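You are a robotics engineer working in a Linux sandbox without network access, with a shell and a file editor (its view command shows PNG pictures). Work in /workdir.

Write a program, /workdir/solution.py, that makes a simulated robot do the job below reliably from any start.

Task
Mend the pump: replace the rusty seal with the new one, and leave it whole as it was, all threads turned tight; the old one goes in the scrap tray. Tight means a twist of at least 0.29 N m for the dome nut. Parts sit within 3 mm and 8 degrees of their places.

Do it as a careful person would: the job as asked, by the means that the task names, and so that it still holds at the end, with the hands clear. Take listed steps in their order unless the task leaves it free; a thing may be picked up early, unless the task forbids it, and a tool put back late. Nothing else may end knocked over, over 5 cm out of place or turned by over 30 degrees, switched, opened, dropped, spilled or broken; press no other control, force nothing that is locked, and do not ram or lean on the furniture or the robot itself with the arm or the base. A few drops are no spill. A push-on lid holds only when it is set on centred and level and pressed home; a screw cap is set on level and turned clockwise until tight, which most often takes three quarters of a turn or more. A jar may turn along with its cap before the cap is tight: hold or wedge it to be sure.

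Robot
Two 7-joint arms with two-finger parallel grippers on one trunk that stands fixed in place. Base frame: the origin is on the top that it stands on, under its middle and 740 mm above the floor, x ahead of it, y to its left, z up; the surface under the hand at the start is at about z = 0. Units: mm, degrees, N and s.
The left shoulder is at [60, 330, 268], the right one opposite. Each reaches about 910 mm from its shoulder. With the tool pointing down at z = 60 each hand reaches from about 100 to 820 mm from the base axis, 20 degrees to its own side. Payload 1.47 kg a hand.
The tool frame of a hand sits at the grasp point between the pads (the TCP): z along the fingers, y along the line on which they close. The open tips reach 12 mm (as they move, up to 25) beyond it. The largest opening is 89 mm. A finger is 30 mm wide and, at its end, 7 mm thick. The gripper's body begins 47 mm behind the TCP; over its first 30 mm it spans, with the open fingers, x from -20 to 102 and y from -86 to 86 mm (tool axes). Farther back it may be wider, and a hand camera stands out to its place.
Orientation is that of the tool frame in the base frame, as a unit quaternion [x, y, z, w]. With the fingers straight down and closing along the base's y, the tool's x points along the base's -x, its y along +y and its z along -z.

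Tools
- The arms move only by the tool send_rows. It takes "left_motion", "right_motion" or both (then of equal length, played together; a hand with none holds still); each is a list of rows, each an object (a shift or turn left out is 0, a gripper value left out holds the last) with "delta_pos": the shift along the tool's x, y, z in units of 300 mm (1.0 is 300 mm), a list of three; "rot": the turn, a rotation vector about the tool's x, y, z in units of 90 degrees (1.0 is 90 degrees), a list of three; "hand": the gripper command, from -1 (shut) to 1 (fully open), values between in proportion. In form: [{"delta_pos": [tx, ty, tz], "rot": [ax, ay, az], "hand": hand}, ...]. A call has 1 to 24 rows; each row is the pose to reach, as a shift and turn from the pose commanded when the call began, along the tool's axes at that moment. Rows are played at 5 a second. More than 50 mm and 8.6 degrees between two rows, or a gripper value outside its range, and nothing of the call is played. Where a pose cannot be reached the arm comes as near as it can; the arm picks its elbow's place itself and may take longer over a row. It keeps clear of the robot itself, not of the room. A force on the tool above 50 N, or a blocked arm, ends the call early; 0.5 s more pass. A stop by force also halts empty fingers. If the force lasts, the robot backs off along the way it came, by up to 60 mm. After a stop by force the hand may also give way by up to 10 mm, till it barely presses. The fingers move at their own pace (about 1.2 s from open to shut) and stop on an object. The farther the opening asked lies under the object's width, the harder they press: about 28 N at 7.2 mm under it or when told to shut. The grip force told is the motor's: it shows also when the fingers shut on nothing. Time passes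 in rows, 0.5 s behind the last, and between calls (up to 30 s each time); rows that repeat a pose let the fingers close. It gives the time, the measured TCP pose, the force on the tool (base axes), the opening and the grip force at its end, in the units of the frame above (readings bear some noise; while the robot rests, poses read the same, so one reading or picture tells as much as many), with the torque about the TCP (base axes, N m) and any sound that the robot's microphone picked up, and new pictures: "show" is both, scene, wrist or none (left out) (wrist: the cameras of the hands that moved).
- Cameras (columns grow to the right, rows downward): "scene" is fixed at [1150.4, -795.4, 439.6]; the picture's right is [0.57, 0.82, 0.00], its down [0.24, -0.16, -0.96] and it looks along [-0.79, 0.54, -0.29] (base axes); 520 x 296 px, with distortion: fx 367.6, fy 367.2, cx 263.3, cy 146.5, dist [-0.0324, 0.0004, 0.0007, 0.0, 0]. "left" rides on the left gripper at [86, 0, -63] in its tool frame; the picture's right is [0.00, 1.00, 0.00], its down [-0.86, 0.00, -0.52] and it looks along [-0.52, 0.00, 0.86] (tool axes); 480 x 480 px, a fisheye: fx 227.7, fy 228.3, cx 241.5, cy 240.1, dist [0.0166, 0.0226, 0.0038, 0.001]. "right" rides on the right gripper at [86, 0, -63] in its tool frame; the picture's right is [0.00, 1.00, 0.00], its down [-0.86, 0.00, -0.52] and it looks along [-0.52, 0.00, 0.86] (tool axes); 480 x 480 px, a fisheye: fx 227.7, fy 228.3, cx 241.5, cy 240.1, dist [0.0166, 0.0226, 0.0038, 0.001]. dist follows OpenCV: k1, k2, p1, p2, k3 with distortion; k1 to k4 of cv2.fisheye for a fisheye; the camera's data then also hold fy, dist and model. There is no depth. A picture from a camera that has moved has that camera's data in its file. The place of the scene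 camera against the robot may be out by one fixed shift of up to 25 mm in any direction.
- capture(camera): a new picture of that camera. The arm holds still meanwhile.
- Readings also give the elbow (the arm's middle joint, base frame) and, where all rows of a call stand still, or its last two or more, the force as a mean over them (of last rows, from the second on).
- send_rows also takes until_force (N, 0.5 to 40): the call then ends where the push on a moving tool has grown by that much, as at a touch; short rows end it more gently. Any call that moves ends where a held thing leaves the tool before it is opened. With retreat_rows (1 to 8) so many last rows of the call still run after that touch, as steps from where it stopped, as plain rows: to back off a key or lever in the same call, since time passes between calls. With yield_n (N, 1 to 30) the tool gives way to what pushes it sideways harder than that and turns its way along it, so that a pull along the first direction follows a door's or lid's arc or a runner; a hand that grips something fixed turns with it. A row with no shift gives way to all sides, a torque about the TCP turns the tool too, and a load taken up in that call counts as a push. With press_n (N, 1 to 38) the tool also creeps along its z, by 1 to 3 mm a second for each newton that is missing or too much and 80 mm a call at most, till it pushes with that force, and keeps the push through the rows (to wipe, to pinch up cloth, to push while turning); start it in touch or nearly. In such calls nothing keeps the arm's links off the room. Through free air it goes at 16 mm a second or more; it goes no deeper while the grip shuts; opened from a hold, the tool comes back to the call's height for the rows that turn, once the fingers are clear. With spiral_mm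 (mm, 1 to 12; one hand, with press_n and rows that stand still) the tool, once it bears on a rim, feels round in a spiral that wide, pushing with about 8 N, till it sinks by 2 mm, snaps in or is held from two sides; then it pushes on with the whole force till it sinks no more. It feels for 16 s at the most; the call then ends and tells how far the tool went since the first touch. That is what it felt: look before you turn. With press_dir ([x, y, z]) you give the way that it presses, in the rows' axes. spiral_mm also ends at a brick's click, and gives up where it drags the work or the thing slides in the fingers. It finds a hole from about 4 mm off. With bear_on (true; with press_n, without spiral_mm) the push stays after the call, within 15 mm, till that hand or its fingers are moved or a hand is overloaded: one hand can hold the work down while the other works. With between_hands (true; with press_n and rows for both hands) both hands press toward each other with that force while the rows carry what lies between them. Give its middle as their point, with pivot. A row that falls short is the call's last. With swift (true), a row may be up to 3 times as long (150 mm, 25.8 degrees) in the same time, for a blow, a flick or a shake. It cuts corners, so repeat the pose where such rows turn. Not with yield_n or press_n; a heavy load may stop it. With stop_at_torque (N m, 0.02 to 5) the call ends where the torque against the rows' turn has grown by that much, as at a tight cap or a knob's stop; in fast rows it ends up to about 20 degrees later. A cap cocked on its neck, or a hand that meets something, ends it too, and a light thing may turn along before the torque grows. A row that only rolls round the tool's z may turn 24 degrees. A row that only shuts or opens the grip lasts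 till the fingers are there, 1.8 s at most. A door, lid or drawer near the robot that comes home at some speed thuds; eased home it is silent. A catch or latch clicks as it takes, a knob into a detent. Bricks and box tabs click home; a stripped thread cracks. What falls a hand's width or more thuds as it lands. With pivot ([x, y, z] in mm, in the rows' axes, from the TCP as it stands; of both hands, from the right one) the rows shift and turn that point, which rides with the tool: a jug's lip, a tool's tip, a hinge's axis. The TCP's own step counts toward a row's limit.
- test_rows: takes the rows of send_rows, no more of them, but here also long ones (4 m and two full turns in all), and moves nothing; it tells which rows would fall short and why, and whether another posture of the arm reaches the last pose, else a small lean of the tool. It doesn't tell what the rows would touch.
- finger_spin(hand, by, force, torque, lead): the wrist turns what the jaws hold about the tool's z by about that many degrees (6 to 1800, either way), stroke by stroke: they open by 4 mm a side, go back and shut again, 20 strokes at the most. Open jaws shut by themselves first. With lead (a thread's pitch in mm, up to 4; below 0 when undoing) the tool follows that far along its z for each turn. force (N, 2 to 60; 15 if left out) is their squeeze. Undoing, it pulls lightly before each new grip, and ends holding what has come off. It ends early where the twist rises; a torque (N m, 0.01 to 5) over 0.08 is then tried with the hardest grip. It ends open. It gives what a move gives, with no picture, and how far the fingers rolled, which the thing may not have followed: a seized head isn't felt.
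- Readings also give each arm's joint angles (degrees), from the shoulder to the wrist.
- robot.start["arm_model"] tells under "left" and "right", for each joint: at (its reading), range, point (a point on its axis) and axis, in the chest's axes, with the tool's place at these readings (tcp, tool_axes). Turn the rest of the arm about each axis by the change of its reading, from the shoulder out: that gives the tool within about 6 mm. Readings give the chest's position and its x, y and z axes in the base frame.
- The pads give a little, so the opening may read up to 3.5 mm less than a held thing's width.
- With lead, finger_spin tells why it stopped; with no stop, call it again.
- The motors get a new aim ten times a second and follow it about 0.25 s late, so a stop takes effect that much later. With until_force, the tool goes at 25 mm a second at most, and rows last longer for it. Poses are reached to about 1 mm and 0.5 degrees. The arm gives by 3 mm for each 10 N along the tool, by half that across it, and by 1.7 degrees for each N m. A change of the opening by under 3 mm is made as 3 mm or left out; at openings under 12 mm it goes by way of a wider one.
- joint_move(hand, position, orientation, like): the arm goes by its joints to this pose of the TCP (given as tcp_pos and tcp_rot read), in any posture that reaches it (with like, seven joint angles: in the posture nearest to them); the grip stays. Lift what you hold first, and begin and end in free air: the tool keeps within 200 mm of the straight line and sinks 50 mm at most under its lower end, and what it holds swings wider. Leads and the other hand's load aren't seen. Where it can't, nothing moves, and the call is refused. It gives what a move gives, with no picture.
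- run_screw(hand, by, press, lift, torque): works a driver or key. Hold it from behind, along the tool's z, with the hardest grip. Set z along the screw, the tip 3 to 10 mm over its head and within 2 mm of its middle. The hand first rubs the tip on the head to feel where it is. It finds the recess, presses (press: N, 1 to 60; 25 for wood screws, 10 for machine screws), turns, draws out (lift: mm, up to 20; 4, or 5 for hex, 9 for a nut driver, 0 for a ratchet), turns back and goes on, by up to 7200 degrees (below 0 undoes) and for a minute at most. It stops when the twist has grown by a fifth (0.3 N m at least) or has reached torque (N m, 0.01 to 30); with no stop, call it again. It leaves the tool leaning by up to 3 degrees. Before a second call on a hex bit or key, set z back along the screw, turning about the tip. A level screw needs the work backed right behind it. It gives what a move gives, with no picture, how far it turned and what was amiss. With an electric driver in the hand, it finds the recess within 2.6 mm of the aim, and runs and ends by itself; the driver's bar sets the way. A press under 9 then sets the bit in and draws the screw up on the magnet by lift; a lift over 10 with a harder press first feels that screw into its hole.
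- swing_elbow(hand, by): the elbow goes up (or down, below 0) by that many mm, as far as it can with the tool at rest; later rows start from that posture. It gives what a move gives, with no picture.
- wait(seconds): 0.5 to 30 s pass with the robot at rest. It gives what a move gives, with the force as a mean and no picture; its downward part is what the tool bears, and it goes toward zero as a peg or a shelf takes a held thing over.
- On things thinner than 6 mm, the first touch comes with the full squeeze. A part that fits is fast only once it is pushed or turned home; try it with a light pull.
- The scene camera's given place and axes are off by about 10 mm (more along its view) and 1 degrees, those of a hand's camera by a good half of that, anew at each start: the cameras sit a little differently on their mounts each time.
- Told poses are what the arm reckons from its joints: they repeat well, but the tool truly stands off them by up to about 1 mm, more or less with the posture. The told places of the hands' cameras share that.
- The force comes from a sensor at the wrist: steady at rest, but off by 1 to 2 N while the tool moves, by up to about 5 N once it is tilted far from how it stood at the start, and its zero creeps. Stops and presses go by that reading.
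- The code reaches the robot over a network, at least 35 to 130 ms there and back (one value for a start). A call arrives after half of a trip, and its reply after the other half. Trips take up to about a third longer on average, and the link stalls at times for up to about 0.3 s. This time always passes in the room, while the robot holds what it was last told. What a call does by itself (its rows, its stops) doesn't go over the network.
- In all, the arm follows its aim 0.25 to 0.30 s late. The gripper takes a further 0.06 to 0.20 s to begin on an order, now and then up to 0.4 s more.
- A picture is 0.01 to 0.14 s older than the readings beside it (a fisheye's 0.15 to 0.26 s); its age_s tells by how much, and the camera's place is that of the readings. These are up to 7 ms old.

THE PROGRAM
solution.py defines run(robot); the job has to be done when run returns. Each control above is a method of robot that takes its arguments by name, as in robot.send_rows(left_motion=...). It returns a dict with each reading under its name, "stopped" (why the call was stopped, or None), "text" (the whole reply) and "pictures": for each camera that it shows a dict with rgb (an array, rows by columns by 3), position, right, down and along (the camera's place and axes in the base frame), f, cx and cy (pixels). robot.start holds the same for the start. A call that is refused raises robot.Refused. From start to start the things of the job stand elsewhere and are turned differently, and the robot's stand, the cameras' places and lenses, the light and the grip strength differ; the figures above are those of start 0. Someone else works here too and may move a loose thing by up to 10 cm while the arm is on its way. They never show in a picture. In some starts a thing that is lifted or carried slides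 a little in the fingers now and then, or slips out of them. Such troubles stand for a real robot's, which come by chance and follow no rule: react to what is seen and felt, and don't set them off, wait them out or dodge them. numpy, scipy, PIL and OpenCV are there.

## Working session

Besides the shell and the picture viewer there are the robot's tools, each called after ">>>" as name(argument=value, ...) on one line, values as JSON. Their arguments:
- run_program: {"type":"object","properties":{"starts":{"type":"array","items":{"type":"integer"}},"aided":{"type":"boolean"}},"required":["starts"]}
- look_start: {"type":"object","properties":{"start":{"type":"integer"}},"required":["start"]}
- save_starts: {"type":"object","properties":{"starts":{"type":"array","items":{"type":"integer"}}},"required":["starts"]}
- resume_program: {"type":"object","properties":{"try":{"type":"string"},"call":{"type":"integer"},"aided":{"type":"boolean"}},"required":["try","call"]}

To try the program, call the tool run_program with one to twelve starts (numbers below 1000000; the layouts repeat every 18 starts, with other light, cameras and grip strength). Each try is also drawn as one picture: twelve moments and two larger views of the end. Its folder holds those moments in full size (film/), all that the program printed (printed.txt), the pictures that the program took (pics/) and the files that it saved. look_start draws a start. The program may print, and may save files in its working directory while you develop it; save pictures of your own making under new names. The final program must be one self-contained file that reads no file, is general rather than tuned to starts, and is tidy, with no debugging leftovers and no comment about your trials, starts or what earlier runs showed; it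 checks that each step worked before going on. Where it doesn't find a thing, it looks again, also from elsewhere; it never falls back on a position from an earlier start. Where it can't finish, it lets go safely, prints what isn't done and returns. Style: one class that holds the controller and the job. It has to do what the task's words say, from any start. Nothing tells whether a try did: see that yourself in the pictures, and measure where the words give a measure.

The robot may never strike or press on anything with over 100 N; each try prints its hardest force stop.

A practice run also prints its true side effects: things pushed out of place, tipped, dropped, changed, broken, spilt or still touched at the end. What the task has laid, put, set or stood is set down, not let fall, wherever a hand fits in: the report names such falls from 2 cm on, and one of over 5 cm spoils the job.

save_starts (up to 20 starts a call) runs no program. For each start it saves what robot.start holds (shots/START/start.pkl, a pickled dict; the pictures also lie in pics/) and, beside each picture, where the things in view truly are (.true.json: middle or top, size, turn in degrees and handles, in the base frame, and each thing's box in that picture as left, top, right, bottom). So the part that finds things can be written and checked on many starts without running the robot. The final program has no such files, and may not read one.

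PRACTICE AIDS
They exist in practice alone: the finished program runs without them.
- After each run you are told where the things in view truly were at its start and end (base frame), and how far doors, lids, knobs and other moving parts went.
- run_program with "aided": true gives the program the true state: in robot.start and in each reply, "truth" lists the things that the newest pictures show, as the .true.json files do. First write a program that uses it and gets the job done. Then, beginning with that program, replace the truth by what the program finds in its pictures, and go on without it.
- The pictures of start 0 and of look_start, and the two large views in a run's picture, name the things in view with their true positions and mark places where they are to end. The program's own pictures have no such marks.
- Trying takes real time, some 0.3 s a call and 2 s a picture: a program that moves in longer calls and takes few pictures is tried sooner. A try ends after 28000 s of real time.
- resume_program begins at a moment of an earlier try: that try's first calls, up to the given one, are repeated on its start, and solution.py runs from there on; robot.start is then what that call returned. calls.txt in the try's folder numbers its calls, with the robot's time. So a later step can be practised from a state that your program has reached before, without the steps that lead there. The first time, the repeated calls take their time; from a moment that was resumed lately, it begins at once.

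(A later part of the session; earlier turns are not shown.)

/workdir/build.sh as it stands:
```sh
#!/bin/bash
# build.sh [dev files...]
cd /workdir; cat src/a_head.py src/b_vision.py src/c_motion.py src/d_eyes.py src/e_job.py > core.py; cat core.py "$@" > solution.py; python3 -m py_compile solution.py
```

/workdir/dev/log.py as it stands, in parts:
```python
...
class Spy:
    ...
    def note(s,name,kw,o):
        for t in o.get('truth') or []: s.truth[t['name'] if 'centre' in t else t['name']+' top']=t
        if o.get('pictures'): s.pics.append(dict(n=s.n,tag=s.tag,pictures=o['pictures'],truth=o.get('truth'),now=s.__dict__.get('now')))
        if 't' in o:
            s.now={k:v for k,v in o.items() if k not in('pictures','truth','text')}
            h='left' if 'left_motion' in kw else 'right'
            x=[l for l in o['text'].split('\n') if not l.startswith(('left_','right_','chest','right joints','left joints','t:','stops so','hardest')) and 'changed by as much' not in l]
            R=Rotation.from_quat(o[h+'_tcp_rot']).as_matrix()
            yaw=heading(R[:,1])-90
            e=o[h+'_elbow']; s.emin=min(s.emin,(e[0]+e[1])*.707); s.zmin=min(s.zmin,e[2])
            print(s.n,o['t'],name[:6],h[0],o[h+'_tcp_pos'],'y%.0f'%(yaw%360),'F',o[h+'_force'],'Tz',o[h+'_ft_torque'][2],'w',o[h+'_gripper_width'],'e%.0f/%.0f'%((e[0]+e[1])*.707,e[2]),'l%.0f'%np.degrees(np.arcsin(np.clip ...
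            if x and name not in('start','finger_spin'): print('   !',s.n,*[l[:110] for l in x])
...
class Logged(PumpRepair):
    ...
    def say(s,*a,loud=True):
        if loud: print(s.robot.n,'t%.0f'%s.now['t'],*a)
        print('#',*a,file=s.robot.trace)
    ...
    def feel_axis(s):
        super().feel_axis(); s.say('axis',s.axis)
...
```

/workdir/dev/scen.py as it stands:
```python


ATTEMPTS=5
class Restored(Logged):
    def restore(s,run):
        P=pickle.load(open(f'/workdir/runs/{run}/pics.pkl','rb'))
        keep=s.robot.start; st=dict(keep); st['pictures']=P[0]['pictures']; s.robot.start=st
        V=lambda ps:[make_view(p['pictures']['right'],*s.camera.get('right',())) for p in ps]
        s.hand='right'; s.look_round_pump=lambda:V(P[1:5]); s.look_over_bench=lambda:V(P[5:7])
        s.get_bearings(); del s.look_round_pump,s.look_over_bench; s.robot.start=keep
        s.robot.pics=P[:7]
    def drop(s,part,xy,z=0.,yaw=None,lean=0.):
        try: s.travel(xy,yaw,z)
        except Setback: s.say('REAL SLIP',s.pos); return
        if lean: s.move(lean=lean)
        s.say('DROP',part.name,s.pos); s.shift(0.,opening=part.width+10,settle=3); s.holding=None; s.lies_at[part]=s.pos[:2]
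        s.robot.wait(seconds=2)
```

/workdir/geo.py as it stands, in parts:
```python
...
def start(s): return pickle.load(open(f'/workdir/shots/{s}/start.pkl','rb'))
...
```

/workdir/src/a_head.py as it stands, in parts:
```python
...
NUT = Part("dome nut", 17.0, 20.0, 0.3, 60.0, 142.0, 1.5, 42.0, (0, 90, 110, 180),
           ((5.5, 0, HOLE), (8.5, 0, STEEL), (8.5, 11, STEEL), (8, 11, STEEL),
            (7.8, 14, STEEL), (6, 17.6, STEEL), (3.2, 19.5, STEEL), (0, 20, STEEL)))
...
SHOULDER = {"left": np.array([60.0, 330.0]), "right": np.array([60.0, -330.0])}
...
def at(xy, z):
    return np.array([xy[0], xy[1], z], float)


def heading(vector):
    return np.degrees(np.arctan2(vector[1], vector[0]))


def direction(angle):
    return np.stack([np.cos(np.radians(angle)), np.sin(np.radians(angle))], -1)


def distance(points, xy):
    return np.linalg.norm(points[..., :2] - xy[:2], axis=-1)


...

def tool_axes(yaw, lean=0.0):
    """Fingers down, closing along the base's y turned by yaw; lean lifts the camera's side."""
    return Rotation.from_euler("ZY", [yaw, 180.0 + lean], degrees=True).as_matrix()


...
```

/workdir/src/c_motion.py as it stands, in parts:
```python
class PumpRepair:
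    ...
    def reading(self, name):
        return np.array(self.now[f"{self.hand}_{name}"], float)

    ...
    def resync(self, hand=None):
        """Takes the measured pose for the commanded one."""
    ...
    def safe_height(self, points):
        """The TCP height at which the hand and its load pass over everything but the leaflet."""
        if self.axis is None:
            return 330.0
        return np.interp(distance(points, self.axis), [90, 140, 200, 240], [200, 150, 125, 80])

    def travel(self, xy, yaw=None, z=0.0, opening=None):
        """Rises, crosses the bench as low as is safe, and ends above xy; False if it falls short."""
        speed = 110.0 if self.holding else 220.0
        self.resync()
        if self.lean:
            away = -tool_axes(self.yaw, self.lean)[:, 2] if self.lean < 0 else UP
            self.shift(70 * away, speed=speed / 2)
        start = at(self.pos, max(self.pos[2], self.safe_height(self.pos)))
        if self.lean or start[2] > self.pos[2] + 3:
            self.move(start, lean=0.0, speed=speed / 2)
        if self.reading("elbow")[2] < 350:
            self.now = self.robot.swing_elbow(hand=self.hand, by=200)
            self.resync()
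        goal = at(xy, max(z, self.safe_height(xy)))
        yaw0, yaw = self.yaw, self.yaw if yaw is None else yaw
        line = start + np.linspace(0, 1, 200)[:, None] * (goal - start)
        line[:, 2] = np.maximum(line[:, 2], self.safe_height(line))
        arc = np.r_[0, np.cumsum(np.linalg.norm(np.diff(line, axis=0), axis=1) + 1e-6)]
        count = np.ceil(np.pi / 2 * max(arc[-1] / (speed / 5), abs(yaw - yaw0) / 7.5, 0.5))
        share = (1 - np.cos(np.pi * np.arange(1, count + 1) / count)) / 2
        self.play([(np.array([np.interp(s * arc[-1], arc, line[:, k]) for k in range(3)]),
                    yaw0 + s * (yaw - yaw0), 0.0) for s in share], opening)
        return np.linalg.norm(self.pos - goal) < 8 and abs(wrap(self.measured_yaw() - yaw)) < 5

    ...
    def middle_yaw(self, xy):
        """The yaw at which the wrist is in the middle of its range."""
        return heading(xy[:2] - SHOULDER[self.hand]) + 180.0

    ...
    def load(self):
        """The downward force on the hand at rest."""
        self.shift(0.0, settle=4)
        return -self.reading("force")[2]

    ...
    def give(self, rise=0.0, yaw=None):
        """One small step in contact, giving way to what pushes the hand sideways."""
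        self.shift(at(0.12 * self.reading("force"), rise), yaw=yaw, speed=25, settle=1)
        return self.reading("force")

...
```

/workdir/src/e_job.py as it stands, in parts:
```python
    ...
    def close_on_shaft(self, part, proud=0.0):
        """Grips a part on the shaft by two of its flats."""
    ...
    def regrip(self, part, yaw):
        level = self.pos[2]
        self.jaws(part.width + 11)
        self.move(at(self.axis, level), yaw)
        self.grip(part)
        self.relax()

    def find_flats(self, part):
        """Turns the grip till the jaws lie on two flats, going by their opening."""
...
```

View /workdir/runs/032_start26/film.png

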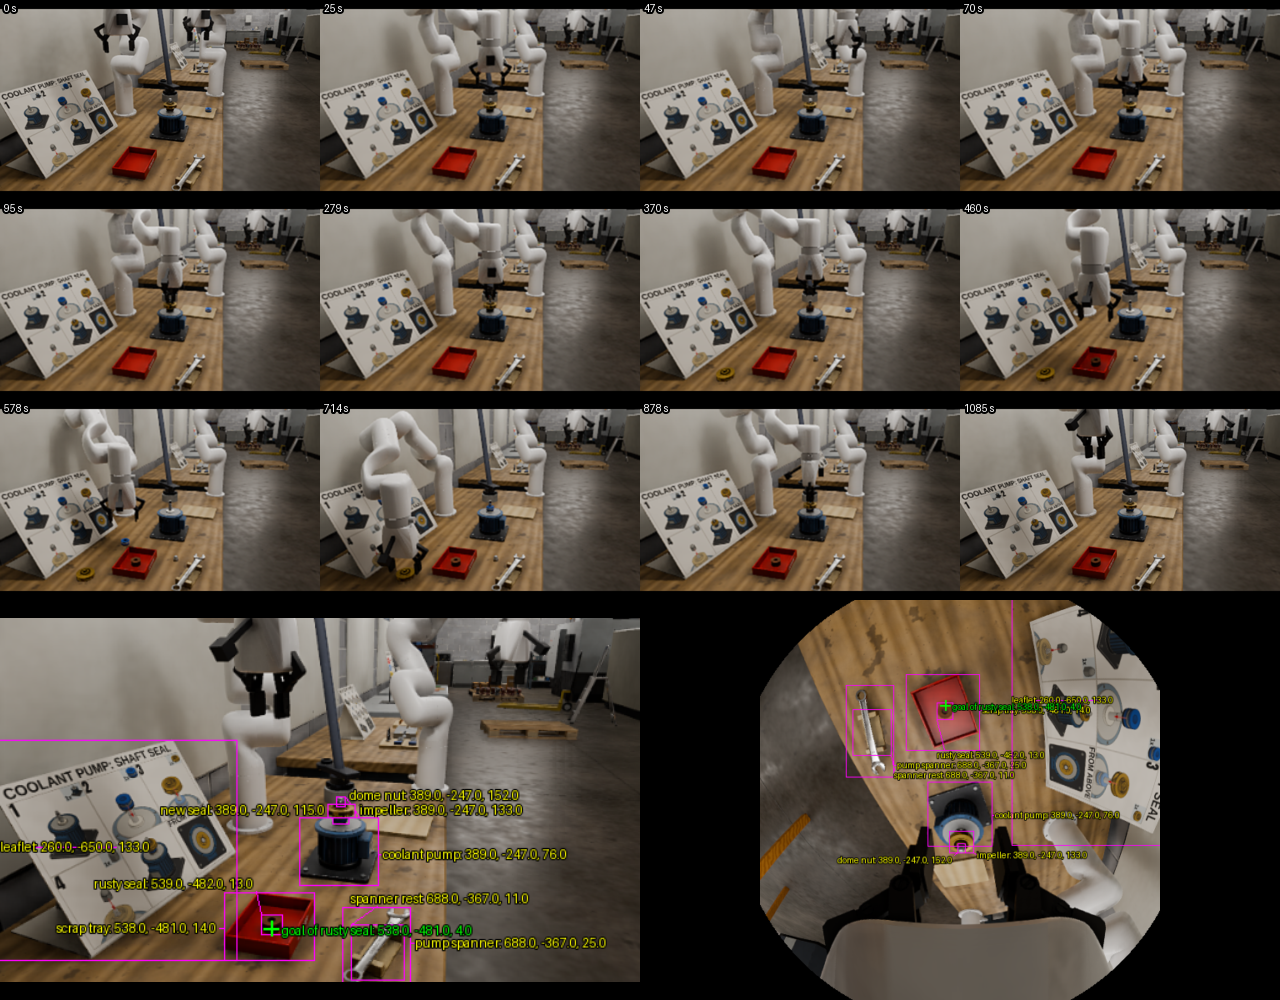

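```bash
cd /workdir && python3 - <<'EOF'
import pickle,glob,numpy as np
np.set_printoptions(precision=0,suppress=True,linewidth=200)
from scipy.spatial.transform import Rotation
for run in ('032_start19','032_start26','026_start4'):
    P=pickle.load(open(f'runs/{run}/pics.pkl','rb'))
    print(run)
    for p in P[1:]:
        n=p['now']
        if 'right' not in p['pictures']: continue
        pos=np.array(n['right_tcp_pos']); e=np.array(n['right_elbow'])-[60,-330,0]
        r=pos[:2]-[60,-330]; az=np.arctan2(r[1],r[0])
        R=Rotation.from_quat(n['right_tcp_rot']).as_matrix(); yaw=np.degrees(np.arctan2(R[1,1],R[0,1]))-90
        print(p['n'],'r%.0f az%.0f z%.0f'%(np.linalg.norm(r),np.degrees(az),pos[2]),'dy%.0f'%((yaw-np.degrees(az))%360-180),'rad %.0f side %.0f e %.0f'%(e[:2]@[np.cos(az),np.sin(az)],e[:2]@[-np.sin(az),np.cos(az)],(e[0]+e[1]-270)*.707),np.array(n['right_joint angles']))
print({k:[ (j['range']) for j in v['joints']] if 'joints' in v else v for k,v in pickle.load(open('shots/0/start.pkl','rb'))['arm_model'].items() if k=='right'})
EOF
```

```text
032_start19
7 r344 az13 z230 dy135 rad -74 side -25 e -267 [  24.  -25.  -10.  140.   -5.   64. -131.]
10 r345 az13 z280 dy45 rad -81 side 9 e -254 [  9. -26.   3. 133.   2.  73. -46.]
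13 r345 az13 z231 dy-45 rad -70 side 47 e -226 [ -9. -26.  19. 140.   9.  65.  37.]
16 r344 az13 z280 dy-135 rad -73 side 96 e -201 [-26. -32.  32. 133.  17.  75. 119.]
19 r422 az36 z331 dy-50 rad -1 side 38 e -186 [ -2. -13.  34. 111.   7.  80.  44.]
22 r529 az-10 z329 dy-50 rad 104 side -9 e -138 [-20.  10.  12.  88.  -2.  82.  51.]
167 r491 az-14 z170 dy-84 rad 91 side 44 e -106 [ 36.  12. -52. 118.  11.  55.  75.]
170 r467 az-16 z170 dy-21 rad 69 side 17 e -143 [ 30.   5. -47. 123.   4.  54.  18.]
181 r497 az-14 z170 dy-83 rad 97 side 65 e -86 [ 42.  16. -60. 116.  17.  57.  71.]
184 r474 az-16 z170 dy-22 rad 77 side 29 e -129 [ 35.   8. -53. 121.   7.  55.  16.]
203 r428 az53 z80 dy-95 rad 83 side 4 e -109 [ 60.   6.  -7. 137.   1.  37.  94.]
206 r428 az53 z80 dy-5 rad 84 side 0 e -108 [ 52.   6.   0. 137.  -0.  37.   6.]
292 r333 az-22 z117 dy-95 rad -29 side -74 e -271 [ 20. -22. -43. 153. -21.  45. 111.]
295 r334 az-22 z116 dy-5 rad -25 side -131 e -321 [ 37. -30. -60. 152. -34.  50.  32.]
387 r541 az-2 z88 dy-95 rad 166 side -101 e -151 [ 135.  -33. -131.  109.  -32.   52.  116.]
390 r540 az-2 z88 dy-5 rad 166 side -148 e -185 [ 124.  -43. -117.  108.  -46.   58.   35.]
032_start26
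7 r346 az13 z230 dy135 rad -71 side -36 e -270 [  30.  -25.  -15.  140.   -7.   64. -129.]
10 r348 az13 z281 dy45 rad -78 side -2 e -259 [ 14. -26.  -1. 133.  -0.  73. -45.]
13 r347 az13 z230 dy-45 rad -70 side 30 e -234 [ -2. -24.  13. 140.   6.  64.  40.]
16 r347 az13 z280 dy-135 rad -72 side 77 e -211 [-20. -29.  28. 132.  14.  74. 122.]
19 r422 az36 z330 dy-50 rad -3 side 33 e -189 [  3. -13.  29. 112.   6.  79.  45.]
22 r529 az-10 z329 dy-50 rad 103 side -6 e -136 [-16.  10.   7.  88.  -1.  82.  51.]
180 r490 az-14 z170 dy-84 rad 92 side 46 e -104 [ 37.  12. -54. 118.  12.  56.  75.]
183 r468 az-16 z170 dy-21 rad 70 side 18 e -141 [ 31.   5. -48. 123.   5.  54.  18.]
194 r497 az-14 z170 dy-84 rad 99 side 66 e -83 [ 42.  17. -61. 116.  18.  57.  70.]
197 r474 az-16 z170 dy-21 rad 75 side 28 e -130 [ 36.   7. -53. 122.   7.  54.  16.]
215 r455 az58 z79 dy45 rad 106 side 22 e -93 [ 80.  12. -23. 131.   7.  38. -50.]
218 r455 az58 z80 dy135 rad 105 side 9 e -90 [  67.   10.  -10.  131.    3.   38. -137.]
256 r347 az-22 z112 dy-95 rad -11 side -78 e -267 [ 28. -20. -51. 151. -22.  44. 112.]
259 r346 az-22 z113 dy-5 rad -10 side -137 e -321 [ 44. -30. -66. 150. -37.  50.  34.]
343 r548 az-35 z78 dy-95 rad 175 side -84 e -243 [ 110.  -32. -140.  108.  -27.   50.  113.]
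346 r549 az-35 z81 dy-5 rad 174 side -125 e -283 [  98.  -40. -125.  107.  -39.   55.   31.]
430 r526 az-2 z100 dy-95 rad 150 side -80 e -148 [ 137.  -27. -135.  113.  -25.   50.  112.]
433 r526 az-2 z101 dy-5 rad 150 side -129 e -184 [ 124.  -36. -119.  112.  -39.   55.   31.]
026_start4
8 r291 az28 z230 dy135 rad -131 side -20 e -322 [  35.  -36.   -6.  149.   -4.   68. -131.]
11 r291 az28 z280 dy45 rad -134 side 43 e -307 [ 15. -38.  10. 141.   7.  77. -52.]
14 r291 az28 z230 dy-45 rad -116 side 117 e -269 [ -8. -42.  30. 148.  20.  72.  25.]
17 r291 az28 z280 dy-135 rad -84 side 201 e -214 [-30. -54.  40. 139.  32.  88. 102.]
20 r422 az36 z330 dy-50 rad 2 side 68 e -178 [-20. -18.  48. 112.  13.  81.  38.]
23 r527 az-10 z330 dy-50 rad 101 side -20 e -149 [-36.  11.  29.  88.  -5.  82.  54.]
185 r407 az-7 z171 dy-84 rad 13 side -46 e -218 [ 44. -12. -49. 135. -11.  53.  93.]
188 r382 az-9 z170 dy-22 rad -6 side -101 e -277 [ 52. -24. -58. 139. -24.  56.  41.]
199 r410 az-7 z170 dy-84 rad 17 side -63 e -230 [ 54. -14. -60. 135. -16.  54.  96.]
202 r386 az-10 z170 dy-22 rad 2 side -129 e -295 [ 59. -28. -65. 138. -30.  59.  46.]
221 r403 az59 z126 dy-45 rad 33 side -12 e -156 [ 90.  -4. -31. 140.  -4.  44.  48.]
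224 r403 az59 z126 dy45 rad 32 side -12 e -157 [ 90.  -5. -31. 140.  -4.  44. -42.]
248 r649 az-19 z80 dy-95 rad 244 side 106 e 12 [ 14.  57. -51.  76.  44.  68.  73.]
251 r647 az-19 z80 dy-5 rad 241 side 77 e -15 [  6.  50. -37.  78.  31.  63. -11.]
339 r648 az-10 z80 dy-95 rad 243 side 101 e 30 [ 21.  55. -48.  76.  42.  67.  74.]
342 r648 az-10 z79 dy-5 rad 242 side 73 e 7 [ 14.  50. -35.  77.  30.  62. -10.]
437 r571 az-19 z80 dy-95 rad 192 side 128 e 8 [ 26.  44. -55. 100.  42.  59.  69.]
440 r571 az-19 z80 dy-5 rad 189 side 87 e -30 [ 15.  36. -40. 102.  28.  52. -13.]
{'right': {'at': [-48.86, -16.31, 9.83, 99.07, 2.76, 96.82, 140.9], 'range': [[-175.0, 175.0], [-116.0, 118.0], [-175.0, 175.0], [-3.0, 181.0], [-175.0, 175.0], [-95.0, 178.0], [-175.0, 175.0]], 'point': [[60.0, -330.0, 0.0], [60.0, -330.0, 0.0], [5.9, -268.0, 281.2], [45.3, -299.5, 295.8], [304.2, -505.0, 414.3], [304.2, -505.0, 414.3], [363.4, -553.1, 317.6]], 'axis': [[0.0, 0.0, 1.0], [0.7531, 0.6579, 0.0], [-0.1847, 0.2115, 0.9598], [0.6343, 0.7716, -0.0479], [0.7704, -0.6258, 0.1219], [0.6305, 0.7762, -0.0001], [0.0023, -0.002, -1.0]], 'slides': [False, False, False, False, False, False, False], 'tcp': [363.8, -553.4, 167.8], 'tool_axes': [[-1.0, -0.0003, -0.0023], [-0.0003, 1.0, -0.002], [0.0023, -0.002, -1.0]]}}
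```

```bash
cd /workdir && python3 - <<'EOF'
from dev.ed import *
sub('c_motion','''        if self.reading("elbow")[2] < 350:
            self.now = self.robot.swing_elbow(hand=self.hand, by=200)
            self.resync()
        goal = at(xy, max(z, self.safe_height(xy)))
        yaw0, yaw = self.yaw, self.yaw if yaw is None else yaw
        line = start + np.linspace(0, 1, 200)[:, None] * (goal - start)
''','''        self.raise_elbow()
        goal = at(xy, max(z, self.safe_height(xy)))
        yaw0, yaw = self.yaw, self.yaw if yaw is None else yaw
        line = bow(start, goal, SHOULDER[self.hand])
''')
sub('c_motion','''    def travel(self, xy''','''    def raise_elbow(self):
        """Swings the elbow back over the arm once it has strayed sideways, toward the wall or the bench."""
        if abs(self.reading("joint angles")[2]) > 25:
            self.now = self.robot.swing_elbow(hand=self.hand, by=200)
            self.resync()

    def travel(self, xy''')
sub('a_head','''def tool_axes(''','''def bow(start, goal, pivot):
    """Points from start to goal that swing round the pivot and come no nearer to it than these do."""
    radius, angle, z = np.linspace(*([distance(end, pivot), heading(end[:2] - pivot), end[2]]
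                                     for end in (start, goal)), 200).T
    return np.c_[pivot + radius[:, None] * direction(angle), z]


def tool_axes(''')
s=open('dev/log.py').read()
s=s.replace("""'e%.0f/%.0f'%((e[0]+e[1])*.707,e[2]),""","""'e%.0f/%.0f'%((e[0]+e[1])*.707,e[2]),'J%.0f/%.0f/%.0f'%tuple(o[h+'_joint angles'][:3]),""")
s=s.replace("h='left' if 'left_motion' in kw else 'right'","h='left' if 'left_motion' in kw or kw.get('hand')=='left' else 'right'")
open('dev/log.py','w').write(s)
EOF
cat > dev/s5.py <<'EOF'
class Scenario(Restored):
    def main(s):
        s.restore('032_start19'); s.axis=np.array([389.1,-247.5])
        s.hand='right'
        def st(t): s.say(t,s.pos,s.reading('elbow'),s.reading('joint angles'))
        st('begin')
        for xy,dy,z in (((369,-454),-95,0),((369,-454),-5,0),((600,-346),-95,0),((600,-346),-5,0),((303,53),10,0),((382,-458),-50,0),(s.axis,135,230),(s.axis,45,280),(s.axis,-135,280),((510,-644),-50,0),(s.axis,-50,0),((680,-426),40,0),((184,56),-50,0),(s.axis,40,0)):
            xy=np.array(xy,float); s.travel(xy,s.middle_yaw(xy)+dy,z); st('at')
EOF
./build.sh dev/log.py dev/scen.py dev/s5.py; grep -n '' runs/032_start19/calls.txt | sed -n '286,296p' | cut -c1-100
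```

```text
286:286 597.6 s send_rows
287:287 598.6 s send_rows
288:288 599.7 s send_rows
289:289 600.7 s send_rows
290:290 601.8 s send_rows
291:291 602.9 s send_rows
292:292 604.9 s send_rows
293:293 605.8 s send_rows
294:294 606.8 s send_rows
295:295 607.9 s send_rows
296:296 610.4 s send_rows
```

>>> resume_program(try="032_start19", call=297)

```text
start 19: the program ran to its end; ended at 697 s after 23 calls; force stops 0; side effects: none; picture: runs/033_start19/film.png
truly, at the start (base frame, mm): new seal middle [319.0, 9.0, 9.0], turned -69.0 degrees; impeller middle [389.0, -247.0, 133.0], turned 135.0 degrees; dome nut middle [389.0, -247.0, 152.0], turned 135.0 degrees; rusty seal middle [389.0, -247.0, 115.0], turned 135.0 degrees; scrap tray top [537.0, -481.0, 4.0], turned 135.0 degrees; coolant pump middle [389.0, -247.0, 76.0], turned 135.0 degrees; spares board middle [198.0, -85.0, 6.0], turned 135.0 degrees; leaflet middle [405.0, -719.0, 133.0], turned 152.0 degrees; scrap tray middle [537.0, -481.0, 14.0], turned 135.0 degrees
truly, at the end (base frame, mm): new seal middle [389.0, -247.0, 115.0], turned -64.0 degrees; impeller middle [369.0, -453.0, 9.0], turned 108.0 degrees; dome nut middle [600.0, -346.0, 10.0], turned -21.0 degrees; rusty seal middle [537.0, -481.0, 13.0], turned 135.0 degrees; scrap tray top [537.0, -481.0, 4.0], turned 135.0 degrees; coolant pump middle [389.0, -247.0, 76.0], turned 135.0 degrees; spares board middle [198.0, -85.0, 6.0], turned 135.0 degrees; scrap tray middle [537.0, -481.0, 14.0], turned 135.0 degrees; pump spanner middle [696.0, -314.0, 25.0], turned 118.0 degrees; spanner rest middle [697.0, -314.0, 11.0], turned 118.0 degrees
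0 t612 axis [ 389.5 -247.6] yaw 44.9  seal [320.  10.] tray [ 533. -477.]
0 t612 begin [ 389.5 -247.3  199.7] [  18.1 -425.   547.2] [ 50.2 -28.2 -33.1 144.2 -17.2  61.4  64.4]
   ! 1 right hand out of reach, approached as far as the arm can: row 1
2 t621 at [ 367.4 -454.1  116.7] [   9.2 -368.9  559. ] [ 10.5 -19.7 -33.4 153.8 -15.9  43.6 107.2]
   ! 3 right hand out of reach, approached as far as the arm can: row 1
4 t627 at [ 369.3 -454.3  116.6] [  18.  -353.1  561.9] [  1.6 -17.5 -24.1 153.5 -10.5  43.   13.4]
5 t630 at [ 599.6 -344.9   88.2] [ 224.1 -308.   514.9] [ 12.6  23.9 -15.6 110.8   9.3  46.4  88.4]
6 t635 at [ 599.4 -345.8   88.6] [ 223.  -332.1  517.1] [ -0.5  23.1  -1.2 110.9   0.2  46.    5. ]
7 t639 at [302.3  52.1  82.2] [ 137.1 -257.9  547.1] [ 29.6  11.2  28.  131.4  -8.   39.   -4.4]
   ! 8 right hand out of reach, approached as far as the arm can: row 1
10 t648 at [ 381.6 -457.3  112.5] [  43.9 -332.   565.1] [-14.9 -13.   -7.  151.6  -2.1  41.3  51.7]
12 t658 at [ 389.2 -247.3  229.6] [  -1.9 -395.1  552. ] [  35.5  -27.   -19.   141.    -9.4   65.1 -126.6]
13 t663 at [ 389.1 -247.2  279.4] [ -22.1 -359.9  552.8] [ 18.3 -27.1  -3.3 134.1  -1.8  73.  -43.3]
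15 t672 at [ 389.6 -247.4  280.2] [ -35.1 -277.   544.9] [-17.2 -30.2  25.5 133.5  12.8  74.9 122.8]
   ! 16 right hand out of reach, approached as far as the arm can: row 1
17 t677 at [ 510.2 -644.    80. ] [ 209.9 -418.1  510. ] [-28.   25.7  -7.5 108.6   4.5  46.1  47.2]
18 t681 at [ 387.2 -247.9  198.8] [ -16.9 -320.1  554.9] [  0.8 -25.   12.5 145.6   6.   58.7  44.8]
19 t685 at [ 680.3 -426.    79.9] [ 282.  -378.   459.9] [-13.5  39.7   6.2  85.6  -5.   55.  -37. ]
21 t692 at [184.   56.7  81.8] [  87.1 -271.   559. ] [ 41.5   2.7  30.4 141.4  -1.8  36.1  51.4]
   ! 22 right hand out of reach, approached as far as the arm can: row 1
23 t697 at [ 389.3 -247.2  201.2] [  -6.  -359.1  557. ] [ 20.1 -24.   -5.5 144.8  -2.7  59.  -37.7]
elbow min -288 z 460 t 696.6 calls 23 cpu 4
```

```bash
cd /workdir && grep -v '^#' runs/033_start19/trace.txt | cut -c1-330
```

```text
0 612.2 start r [389.5, -247.3, 199.7] y144 F [0.3, 0.2, -0.5] Tz 0.0 w 17.1 e-288/547 J50/-28/-33 l-0 
1 616.6 swing_ r [389.4, -247.5, 199.3] y144 F [0.4, 0.1, -0.1] Tz 0.0 w 17.1 e-279/551 J43/-26/-27 l-0  right hand out of reach, approached as far as the arm can: row 1
2 620.8 send_r r [367.4, -454.1, 116.7] y63 F [0.2, 0.2, -0.3] Tz 0.0 w 17.1 e-254/559 J10/-20/-33 l0 
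3 622.1 swing_ r [367.8, -453.9, 117.2] y63 F [0.2, 0.2, -0.1] Tz 0.0 w 17.1 e-220/563 J-11/-17/-12 l0  right hand out of reach, approached as far as the arm can: row 1
4 626.6 send_r r [369.3, -454.3, 116.6] y153 F [0.2, -0.1, -0.1] Tz 0.0 w 17.1 e-237/562 J2/-18/-24 l0 
5 630.3 send_r r [599.6, -344.9, 88.2] y84 F [0.2, -0.1, -0.2] Tz 0.0 w 17.1 e-59/515 J13/24/-16 l-0 
6 634.7 send_r r [599.4, -345.8, 88.6] y173 F [0.4, 0.3, -0.2] Tz 0.0 w 17.1 e-77/517 J-0/23/-1 l0 
7 639.4 send_r r [302.3, 52.1, 82.2] y248 F [0.1, 0.1, -0.2] Tz 0.0 w 17.1 e-85/547 J30/11/28 l0 
8 640.3 swing_ r [302.6, 52.0, 82.2] y248 F [0.3, 0.0, -0.2] Tz 0.0 w 17.1 e-86/546 J30/11/28 l0  right hand out of reach, approached as far as the arm can: row 1
9 645.8 send_r r [408.1, -412.1, 138.6] y122 F [0.0, 0.0, -0.2] Tz 0.0 w 17.1 e-205/565 J-10/-14/-4 l-0 
10 647.6 send_r r [381.6, -457.3, 112.5] y108 F [-0.1, -0.3, -0.2] Tz 0.0 w 17.1 e-204/565 J-15/-13/-7 l-0 
11 653.1 send_r r [401.8, -352.8, 183.7] y222 F [0.2, 0.0, -0.4] Tz 0.0 w 17.1 e-251/558 J10/-22/-14 l-0 
12 658.4 send_r r [389.2, -247.3, 229.6] y329 F [0.0, -0.1, -0.2] Tz 0.0 w 17.1 e-281/552 J36/-27/-19 l0 
13 662.8 send_r r [389.1, -247.2, 279.4] y239 F [0.2, -0.2, 0.0] Tz 0.0 w 17.1 e-270/553 J18/-27/-3 l-0 
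14 668.3 send_r r [389.5, -246.9, 280.1] y113 F [0.0, 0.1, -0.1] Tz 0.0 w 17.1 e-238/550 J-6/-28/17 l-0 
15 671.9 send_r r [389.6, -247.4, 280.2] y59 F [0.1, 0.1, -0.3] Tz 0.0 w 17.1 e-221/545 J-17/-30/26 l0 
16 673.1 swing_ r [389.6, -247.4, 280.1] y59 F [0.1, 0.3, -0.2] Tz 0.0 w 17.1 e-244/551 J-2/-28/14 l0  right hand out of reach, approached as far as the arm can: row 1
17 677.3 send_r r [510.2, -644.0, 80.0] y95 F [0.3, 0.0, -0.2] Tz 0.0 w 17.1 e-147/510 J-28/26/-8 l-0 
18 681.4 send_r r [387.2, -247.9, 198.8] y144 F [0.2, -0.2, -0.5] Tz 0.0 w 17.1 e-238/555 J1/-25/12 l0 
19 685.1 send_r r [680.3, -426.0, 79.9] y211 F [0.2, 0.1, -0.3] Tz 0.01 w 17.1 e-68/460 J-14/40/6 l-0 
20 690.5 send_r r [222.5, 56.3, 81.9] y202 F [0.3, 0.1, -0.4] Tz 0.0 w 17.1 e-118/556 J39/5/28 l0 
21 692.0 send_r r [184.0, 56.7, 81.8] y202 F [0.3, -0.1, -0.2] Tz 0.01 w 17.1 e-130/559 J42/3/30 l-0 
22 692.9 swing_ r [184.3, 56.7, 81.8] y202 F [0.4, -0.1, -0.3] Tz 0.0 w 17.1 e-130/559 J42/3/30 l-0  right hand out of reach, approached as far as the arm can: row 1
23 696.6 send_r r [389.3, -247.2, 201.2] y234 F [0.2, -0.2, -0.4] Tz 0.0 w 17.1 e-258/557 J20/-24/-6 l0 
```

```bash
cd /workdir && python3 - <<'EOF'
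from dev.ed import *
sub('c_motion','[2]) > 25:','[2]) > 30:')
EOF
cat > dev/s6.py <<'EOF'
class Scenario(Logged):
    def main(s):
        s.hand='right'; s.axis=np.array([389.5,-247.6]); s.pump_yaw=45.; s.relief=np.zeros(s.bench.shape[:2],np.float32)
        s.close_on_shaft(NUT); s.feel_axis()
        for k in range(3):
            s.find_flats(NUT); t=[];w=[]
            for _ in range(20):
                s.give(yaw=s.yaw+0.6); t.append(round(-s.twist,2)); w.append(s.width)
            s.say('undo',t,w)
            s.regrip(NUT,s.yaw-12)
EOF
./build.sh dev/log.py dev/s6.py; tail -4 runs/032_start21/calls.txt | cut -c1-80;  tail -4 runs/032_start24/calls.txt | cut -c1-80; grep finger runs/032_start2[14]/trace.txt | cut -c14-230 | grep -v -- -720
```

```text
543 1157.3 s send_rows
544 1158.9 s send_rows
545 1159.8 s send_rows
546 1162.4 s send_rows
524 1068.9 s send_rows
525 1070.5 s send_rows
526 1071.3 s send_rows
527 1073.9 s send_rows
t21/trace.txt:475 958.6 finger r [389.2, -247.6, 173.8] y53 F [0.9, 0.4, -0.6] Tz 0.02 w 26.4 e-225/557 l-0  fingers rolled: 720.0 strokes: 5
t21/trace.txt:477 1010.2 finger r [389.3, -247.6, 171.9] y53 F [0.9, 0.2, -0.5] Tz 0.01 w 26.4 e-195/550 l0  fingers rolled: 720.0 strokes: 5
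t21/trace.txt:479 1071.6 finger r [389.4, -247.5, 168.4] y53 F [0.6, 0.3, -0.8] Tz 0.01 w 26.7 e-199/552 l0  fingers rolled: 720.0 strokes: 7
t21/trace.txt:481 1105.2 finger r [389.3, -247.4, 167.5] y137 F [0.4, 0.1, -0.8] Tz 0.01 w 27.6 e-212/557 l-0 U fingers rolled: 85.0 strokes: 4 stopped: the twist at the wrist rose to the torque asked for
t24/trace.txt:471 919.9 finger r [389.6, -247.1, 173.2] y53 F [1.8, -0.4, -0.2] Tz -0.01 w 29.5 e-226/558 l-0  fingers rolled: 720.0 strokes: 5
t24/trace.txt:473 971.9 finger r [390.1, -246.7, 169.5] y53 F [2.0, 0.2, 0.0] Tz -0.01 w 29.5 e-195/551 l-0  fingers rolled: 720.0 strokes: 5
t24/trace.txt:478 1024.7 finger r [390.0, -246.7, 167.4] y64 F [1.6, -0.2, 0.0] Tz -0.01 w 29.3 e-197/551 l-0 U fingers rolled: 548.0 strokes: 5 stopped: the twist at the wrist rose to the torque asked for
```

>>> resume_program(try="032_start24", call=526)

```text
start 24: the program ran to its end; ended at 1199 s after 112 calls; force stops 0; side effects: pump nut is still touched; picture: runs/034_start24/film.png
truly, at the start (base frame, mm): new seal middle [351.0, -122.0, 9.0], turned -168.0 degrees; impeller middle [389.0, -247.0, 133.0], turned 135.0 degrees; dome nut middle [389.0, -247.0, 152.0], turned 135.0 degrees; rusty seal middle [389.0, -247.0, 115.0], turned 135.0 degrees; scrap tray top [537.0, -481.0, 4.0], turned 135.0 degrees; coolant pump middle [389.0, -247.0, 76.0], turned 135.0 degrees; leaflet middle [319.0, -596.0, 133.0], turned 144.0 degrees; spares board middle [198.0, -85.0, 6.0], turned 135.0 degrees; scrap tray middle [537.0, -481.0, 14.0], turned 135.0 degrees; pump spanner middle [649.0, -256.0, 25.0], turned 131.0 degrees
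truly, at the end (base frame, mm): new seal middle [389.0, -248.0, 115.0], turned 105.0 degrees; impeller middle [389.0, -248.0, 133.0], turned 138.0 degrees; dome nut middle [389.0, -248.0, 152.0], turned 81.0 degrees; rusty seal middle [539.0, -482.0, 13.0], turned 135.0 degrees; scrap tray top [538.0, -481.0, 4.0], turned 135.0 degrees; coolant pump middle [389.0, -248.0, 76.0], turned 135.0 degrees; pump spanner middle [649.0, -256.0, 25.0], turned 131.0 degrees; spares board middle [198.0, -85.0, 6.0], turned 135.0 degrees; spanner rest middle [649.0, -256.0, 11.0], turned 131.0 degrees; scrap tray middle [538.0, -481.0, 14.0], turned 135.0 degrees; leaflet middle [319.0, -596.0, 133.0], turned 144.0 degrees
24 t1106 axis [ 389.8 -246.9]
44 t1126 undo [0.18, 0.13, 0.22, 0.32, 0.38, 0.37, 0.3, 0.21, 0.21, 0.35, 0.35, 0.33, 0.24, 0.22, 0.31, 0.22, 0.31, 0.32, 0.24, 0.2] [17.2, 17.2, 17.2, 17.2, 17.6, 17.6, 17.6, 17.6, 17.6, 17.6, 17.6, 18.1, 18.1, 18.1, 18.1, 18.1, 18.1, 18.3, 18.3, 18.3]
70 t1154 undo [-0.02, 0.1, 0.15, 0.14, 0.17, 0.29, 0.21, 0.3, 0.19, 0.25, 0.37, 0.32, 0.22, 0.38, 0.24, 0.34, 0.37, 0.26, 0.22, 0.2] [17.2, 17.2, 16.8, 17.2, 17.2, 17.2, 17.2, 17.2, 17.2, 17.6, 17.6, 17.6, 17.6, 17.6, 17.6, 18.1, 18.1, 18.1, 18.1, 18.1]
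99 t1184 undo [-0.02, -0.03, 0.08, 0.07, 0.12, 0.17, 0.2, 0.3, 0.21, 0.14, 0.38, 0.39, 0.3, 0.38, 0.24, 0.36, 0.36, 0.33, 0.3, 0.33] [17.2, 17.2, 17.2, 17.2, 16.8, 17.2, 17.2, 17.2, 17.2, 17.2, 17.2, 17.2, 17.6, 17.6, 17.6, 17.6, 17.6, 17.6, 17.6, 18.1]
elbow min -227 z 554 t 1199.3 calls 112 cpu 1
```

>>> resume_program(try="032_start21", call=545)

```text
start 21: the program ran to its end; ended at 1301 s after 118 calls; force stops 0; side effects: pump nut is still touched; picture: runs/035_start21/film.png
truly, at the start (base frame, mm): new seal middle [366.0, 30.0, 21.0], turned -177.0 degrees; impeller middle [389.0, -247.0, 133.0], turned 135.0 degrees; dome nut middle [389.0, -247.0, 152.0], turned 135.0 degrees; rusty seal middle [389.0, -247.0, 115.0], turned 135.0 degrees; scrap tray top [537.0, -481.0, 4.0], turned 135.0 degrees; leaflet middle [334.0, -604.0, 133.0], turned 123.0 degrees; coolant pump middle [389.0, -247.0, 76.0], turned 135.0 degrees; scrap tray middle [537.0, -481.0, 14.0], turned 135.0 degrees; spares board middle [294.0, -24.0, 6.0], turned 138.0 degrees; pump spanner middle [620.0, -366.0, 25.0], turned 134.0 degrees; spanner rest middle [620.0, -366.0, 11.0], turned 134.0 degrees
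truly, at the end (base frame, mm): new seal middle [389.0, -247.0, 115.0], turned 115.0 degrees; impeller middle [389.0, -247.0, 133.0], turned 136.0 degrees; dome nut middle [389.0, -247.0, 152.0], turned 140.0 degrees; rusty seal middle [538.0, -481.0, 13.0], turned 135.0 degrees; scrap tray top [538.0, -481.0, 4.0], turned 135.0 degrees; coolant pump middle [389.0, -247.0, 76.0], turned 135.0 degrees; pump spanner middle [620.0, -366.0, 25.0], turned 134.0 degrees; spares board middle [294.0, -24.0, 6.0], turned 138.0 degrees; spanner rest middle [620.0, -366.0, 11.0], turned 134.0 degrees; scrap tray middle [538.0, -481.0, 14.0], turned 135.0 degrees; leaflet middle [334.0, -604.0, 133.0], turned 123.0 degrees
39 t1213 axis [ 389.5 -247.4]
59 t1235 undo [0.14, 0.18, 0.2, -0.05, 0.19, -0.08, 0.2, 0.04, 0.01, -0.07, 0.05, 0.12, 0.15, 0.13, 0.11, 0.07, 0.18, -0.05, -0.08, 0.06] [17.1, 17.1, 17.1, 17.1, 17.1, 17.1, 17.1, 17.1, 17.1, 17.1, 17.1, 17.1, 17.1, 17.1, 17.1, 17.1, 17.1, 17.1, 17.1, 17.1]
87 t1266 undo [0.07, 0.07, -0.01, 0.15, 0.12, 0.12, 0.03, -0.1, 0.02, 0.03, 0.04, 0.08, 0.01, 0.04, -0.01, 0.05, 0.04, -0.04, -0.06, -0.01] [17.1, 17.1, 17.1, 16.7, 16.7, 16.7, 16.7, 16.7, 16.7, 16.7, 16.7, 16.7, 16.7, 16.7, 16.7, 16.7, 16.7, 16.7, 16.7, 16.7]
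115 t1298 undo [0.01, 0.01, -0.01, 0.03, -0.0, -0.01, 0.01, -0.0, -0.01, -0.0, 0.01, -0.0, -0.01, 0.01, 0.01, 0.01, -0.0, 0.01, -0.0, -0.0] [17.1, 17.1, 17.1, 17.1, 17.1, 17.1, 17.1, 17.1, 17.1, 17.1, 17.1, 17.1, 17.1, 17.1, 17.1, 17.1, 17.1, 17.1, 17.1, 17.1]
elbow min -230 z 553 t 1301.3 calls 118 cpu 1
```

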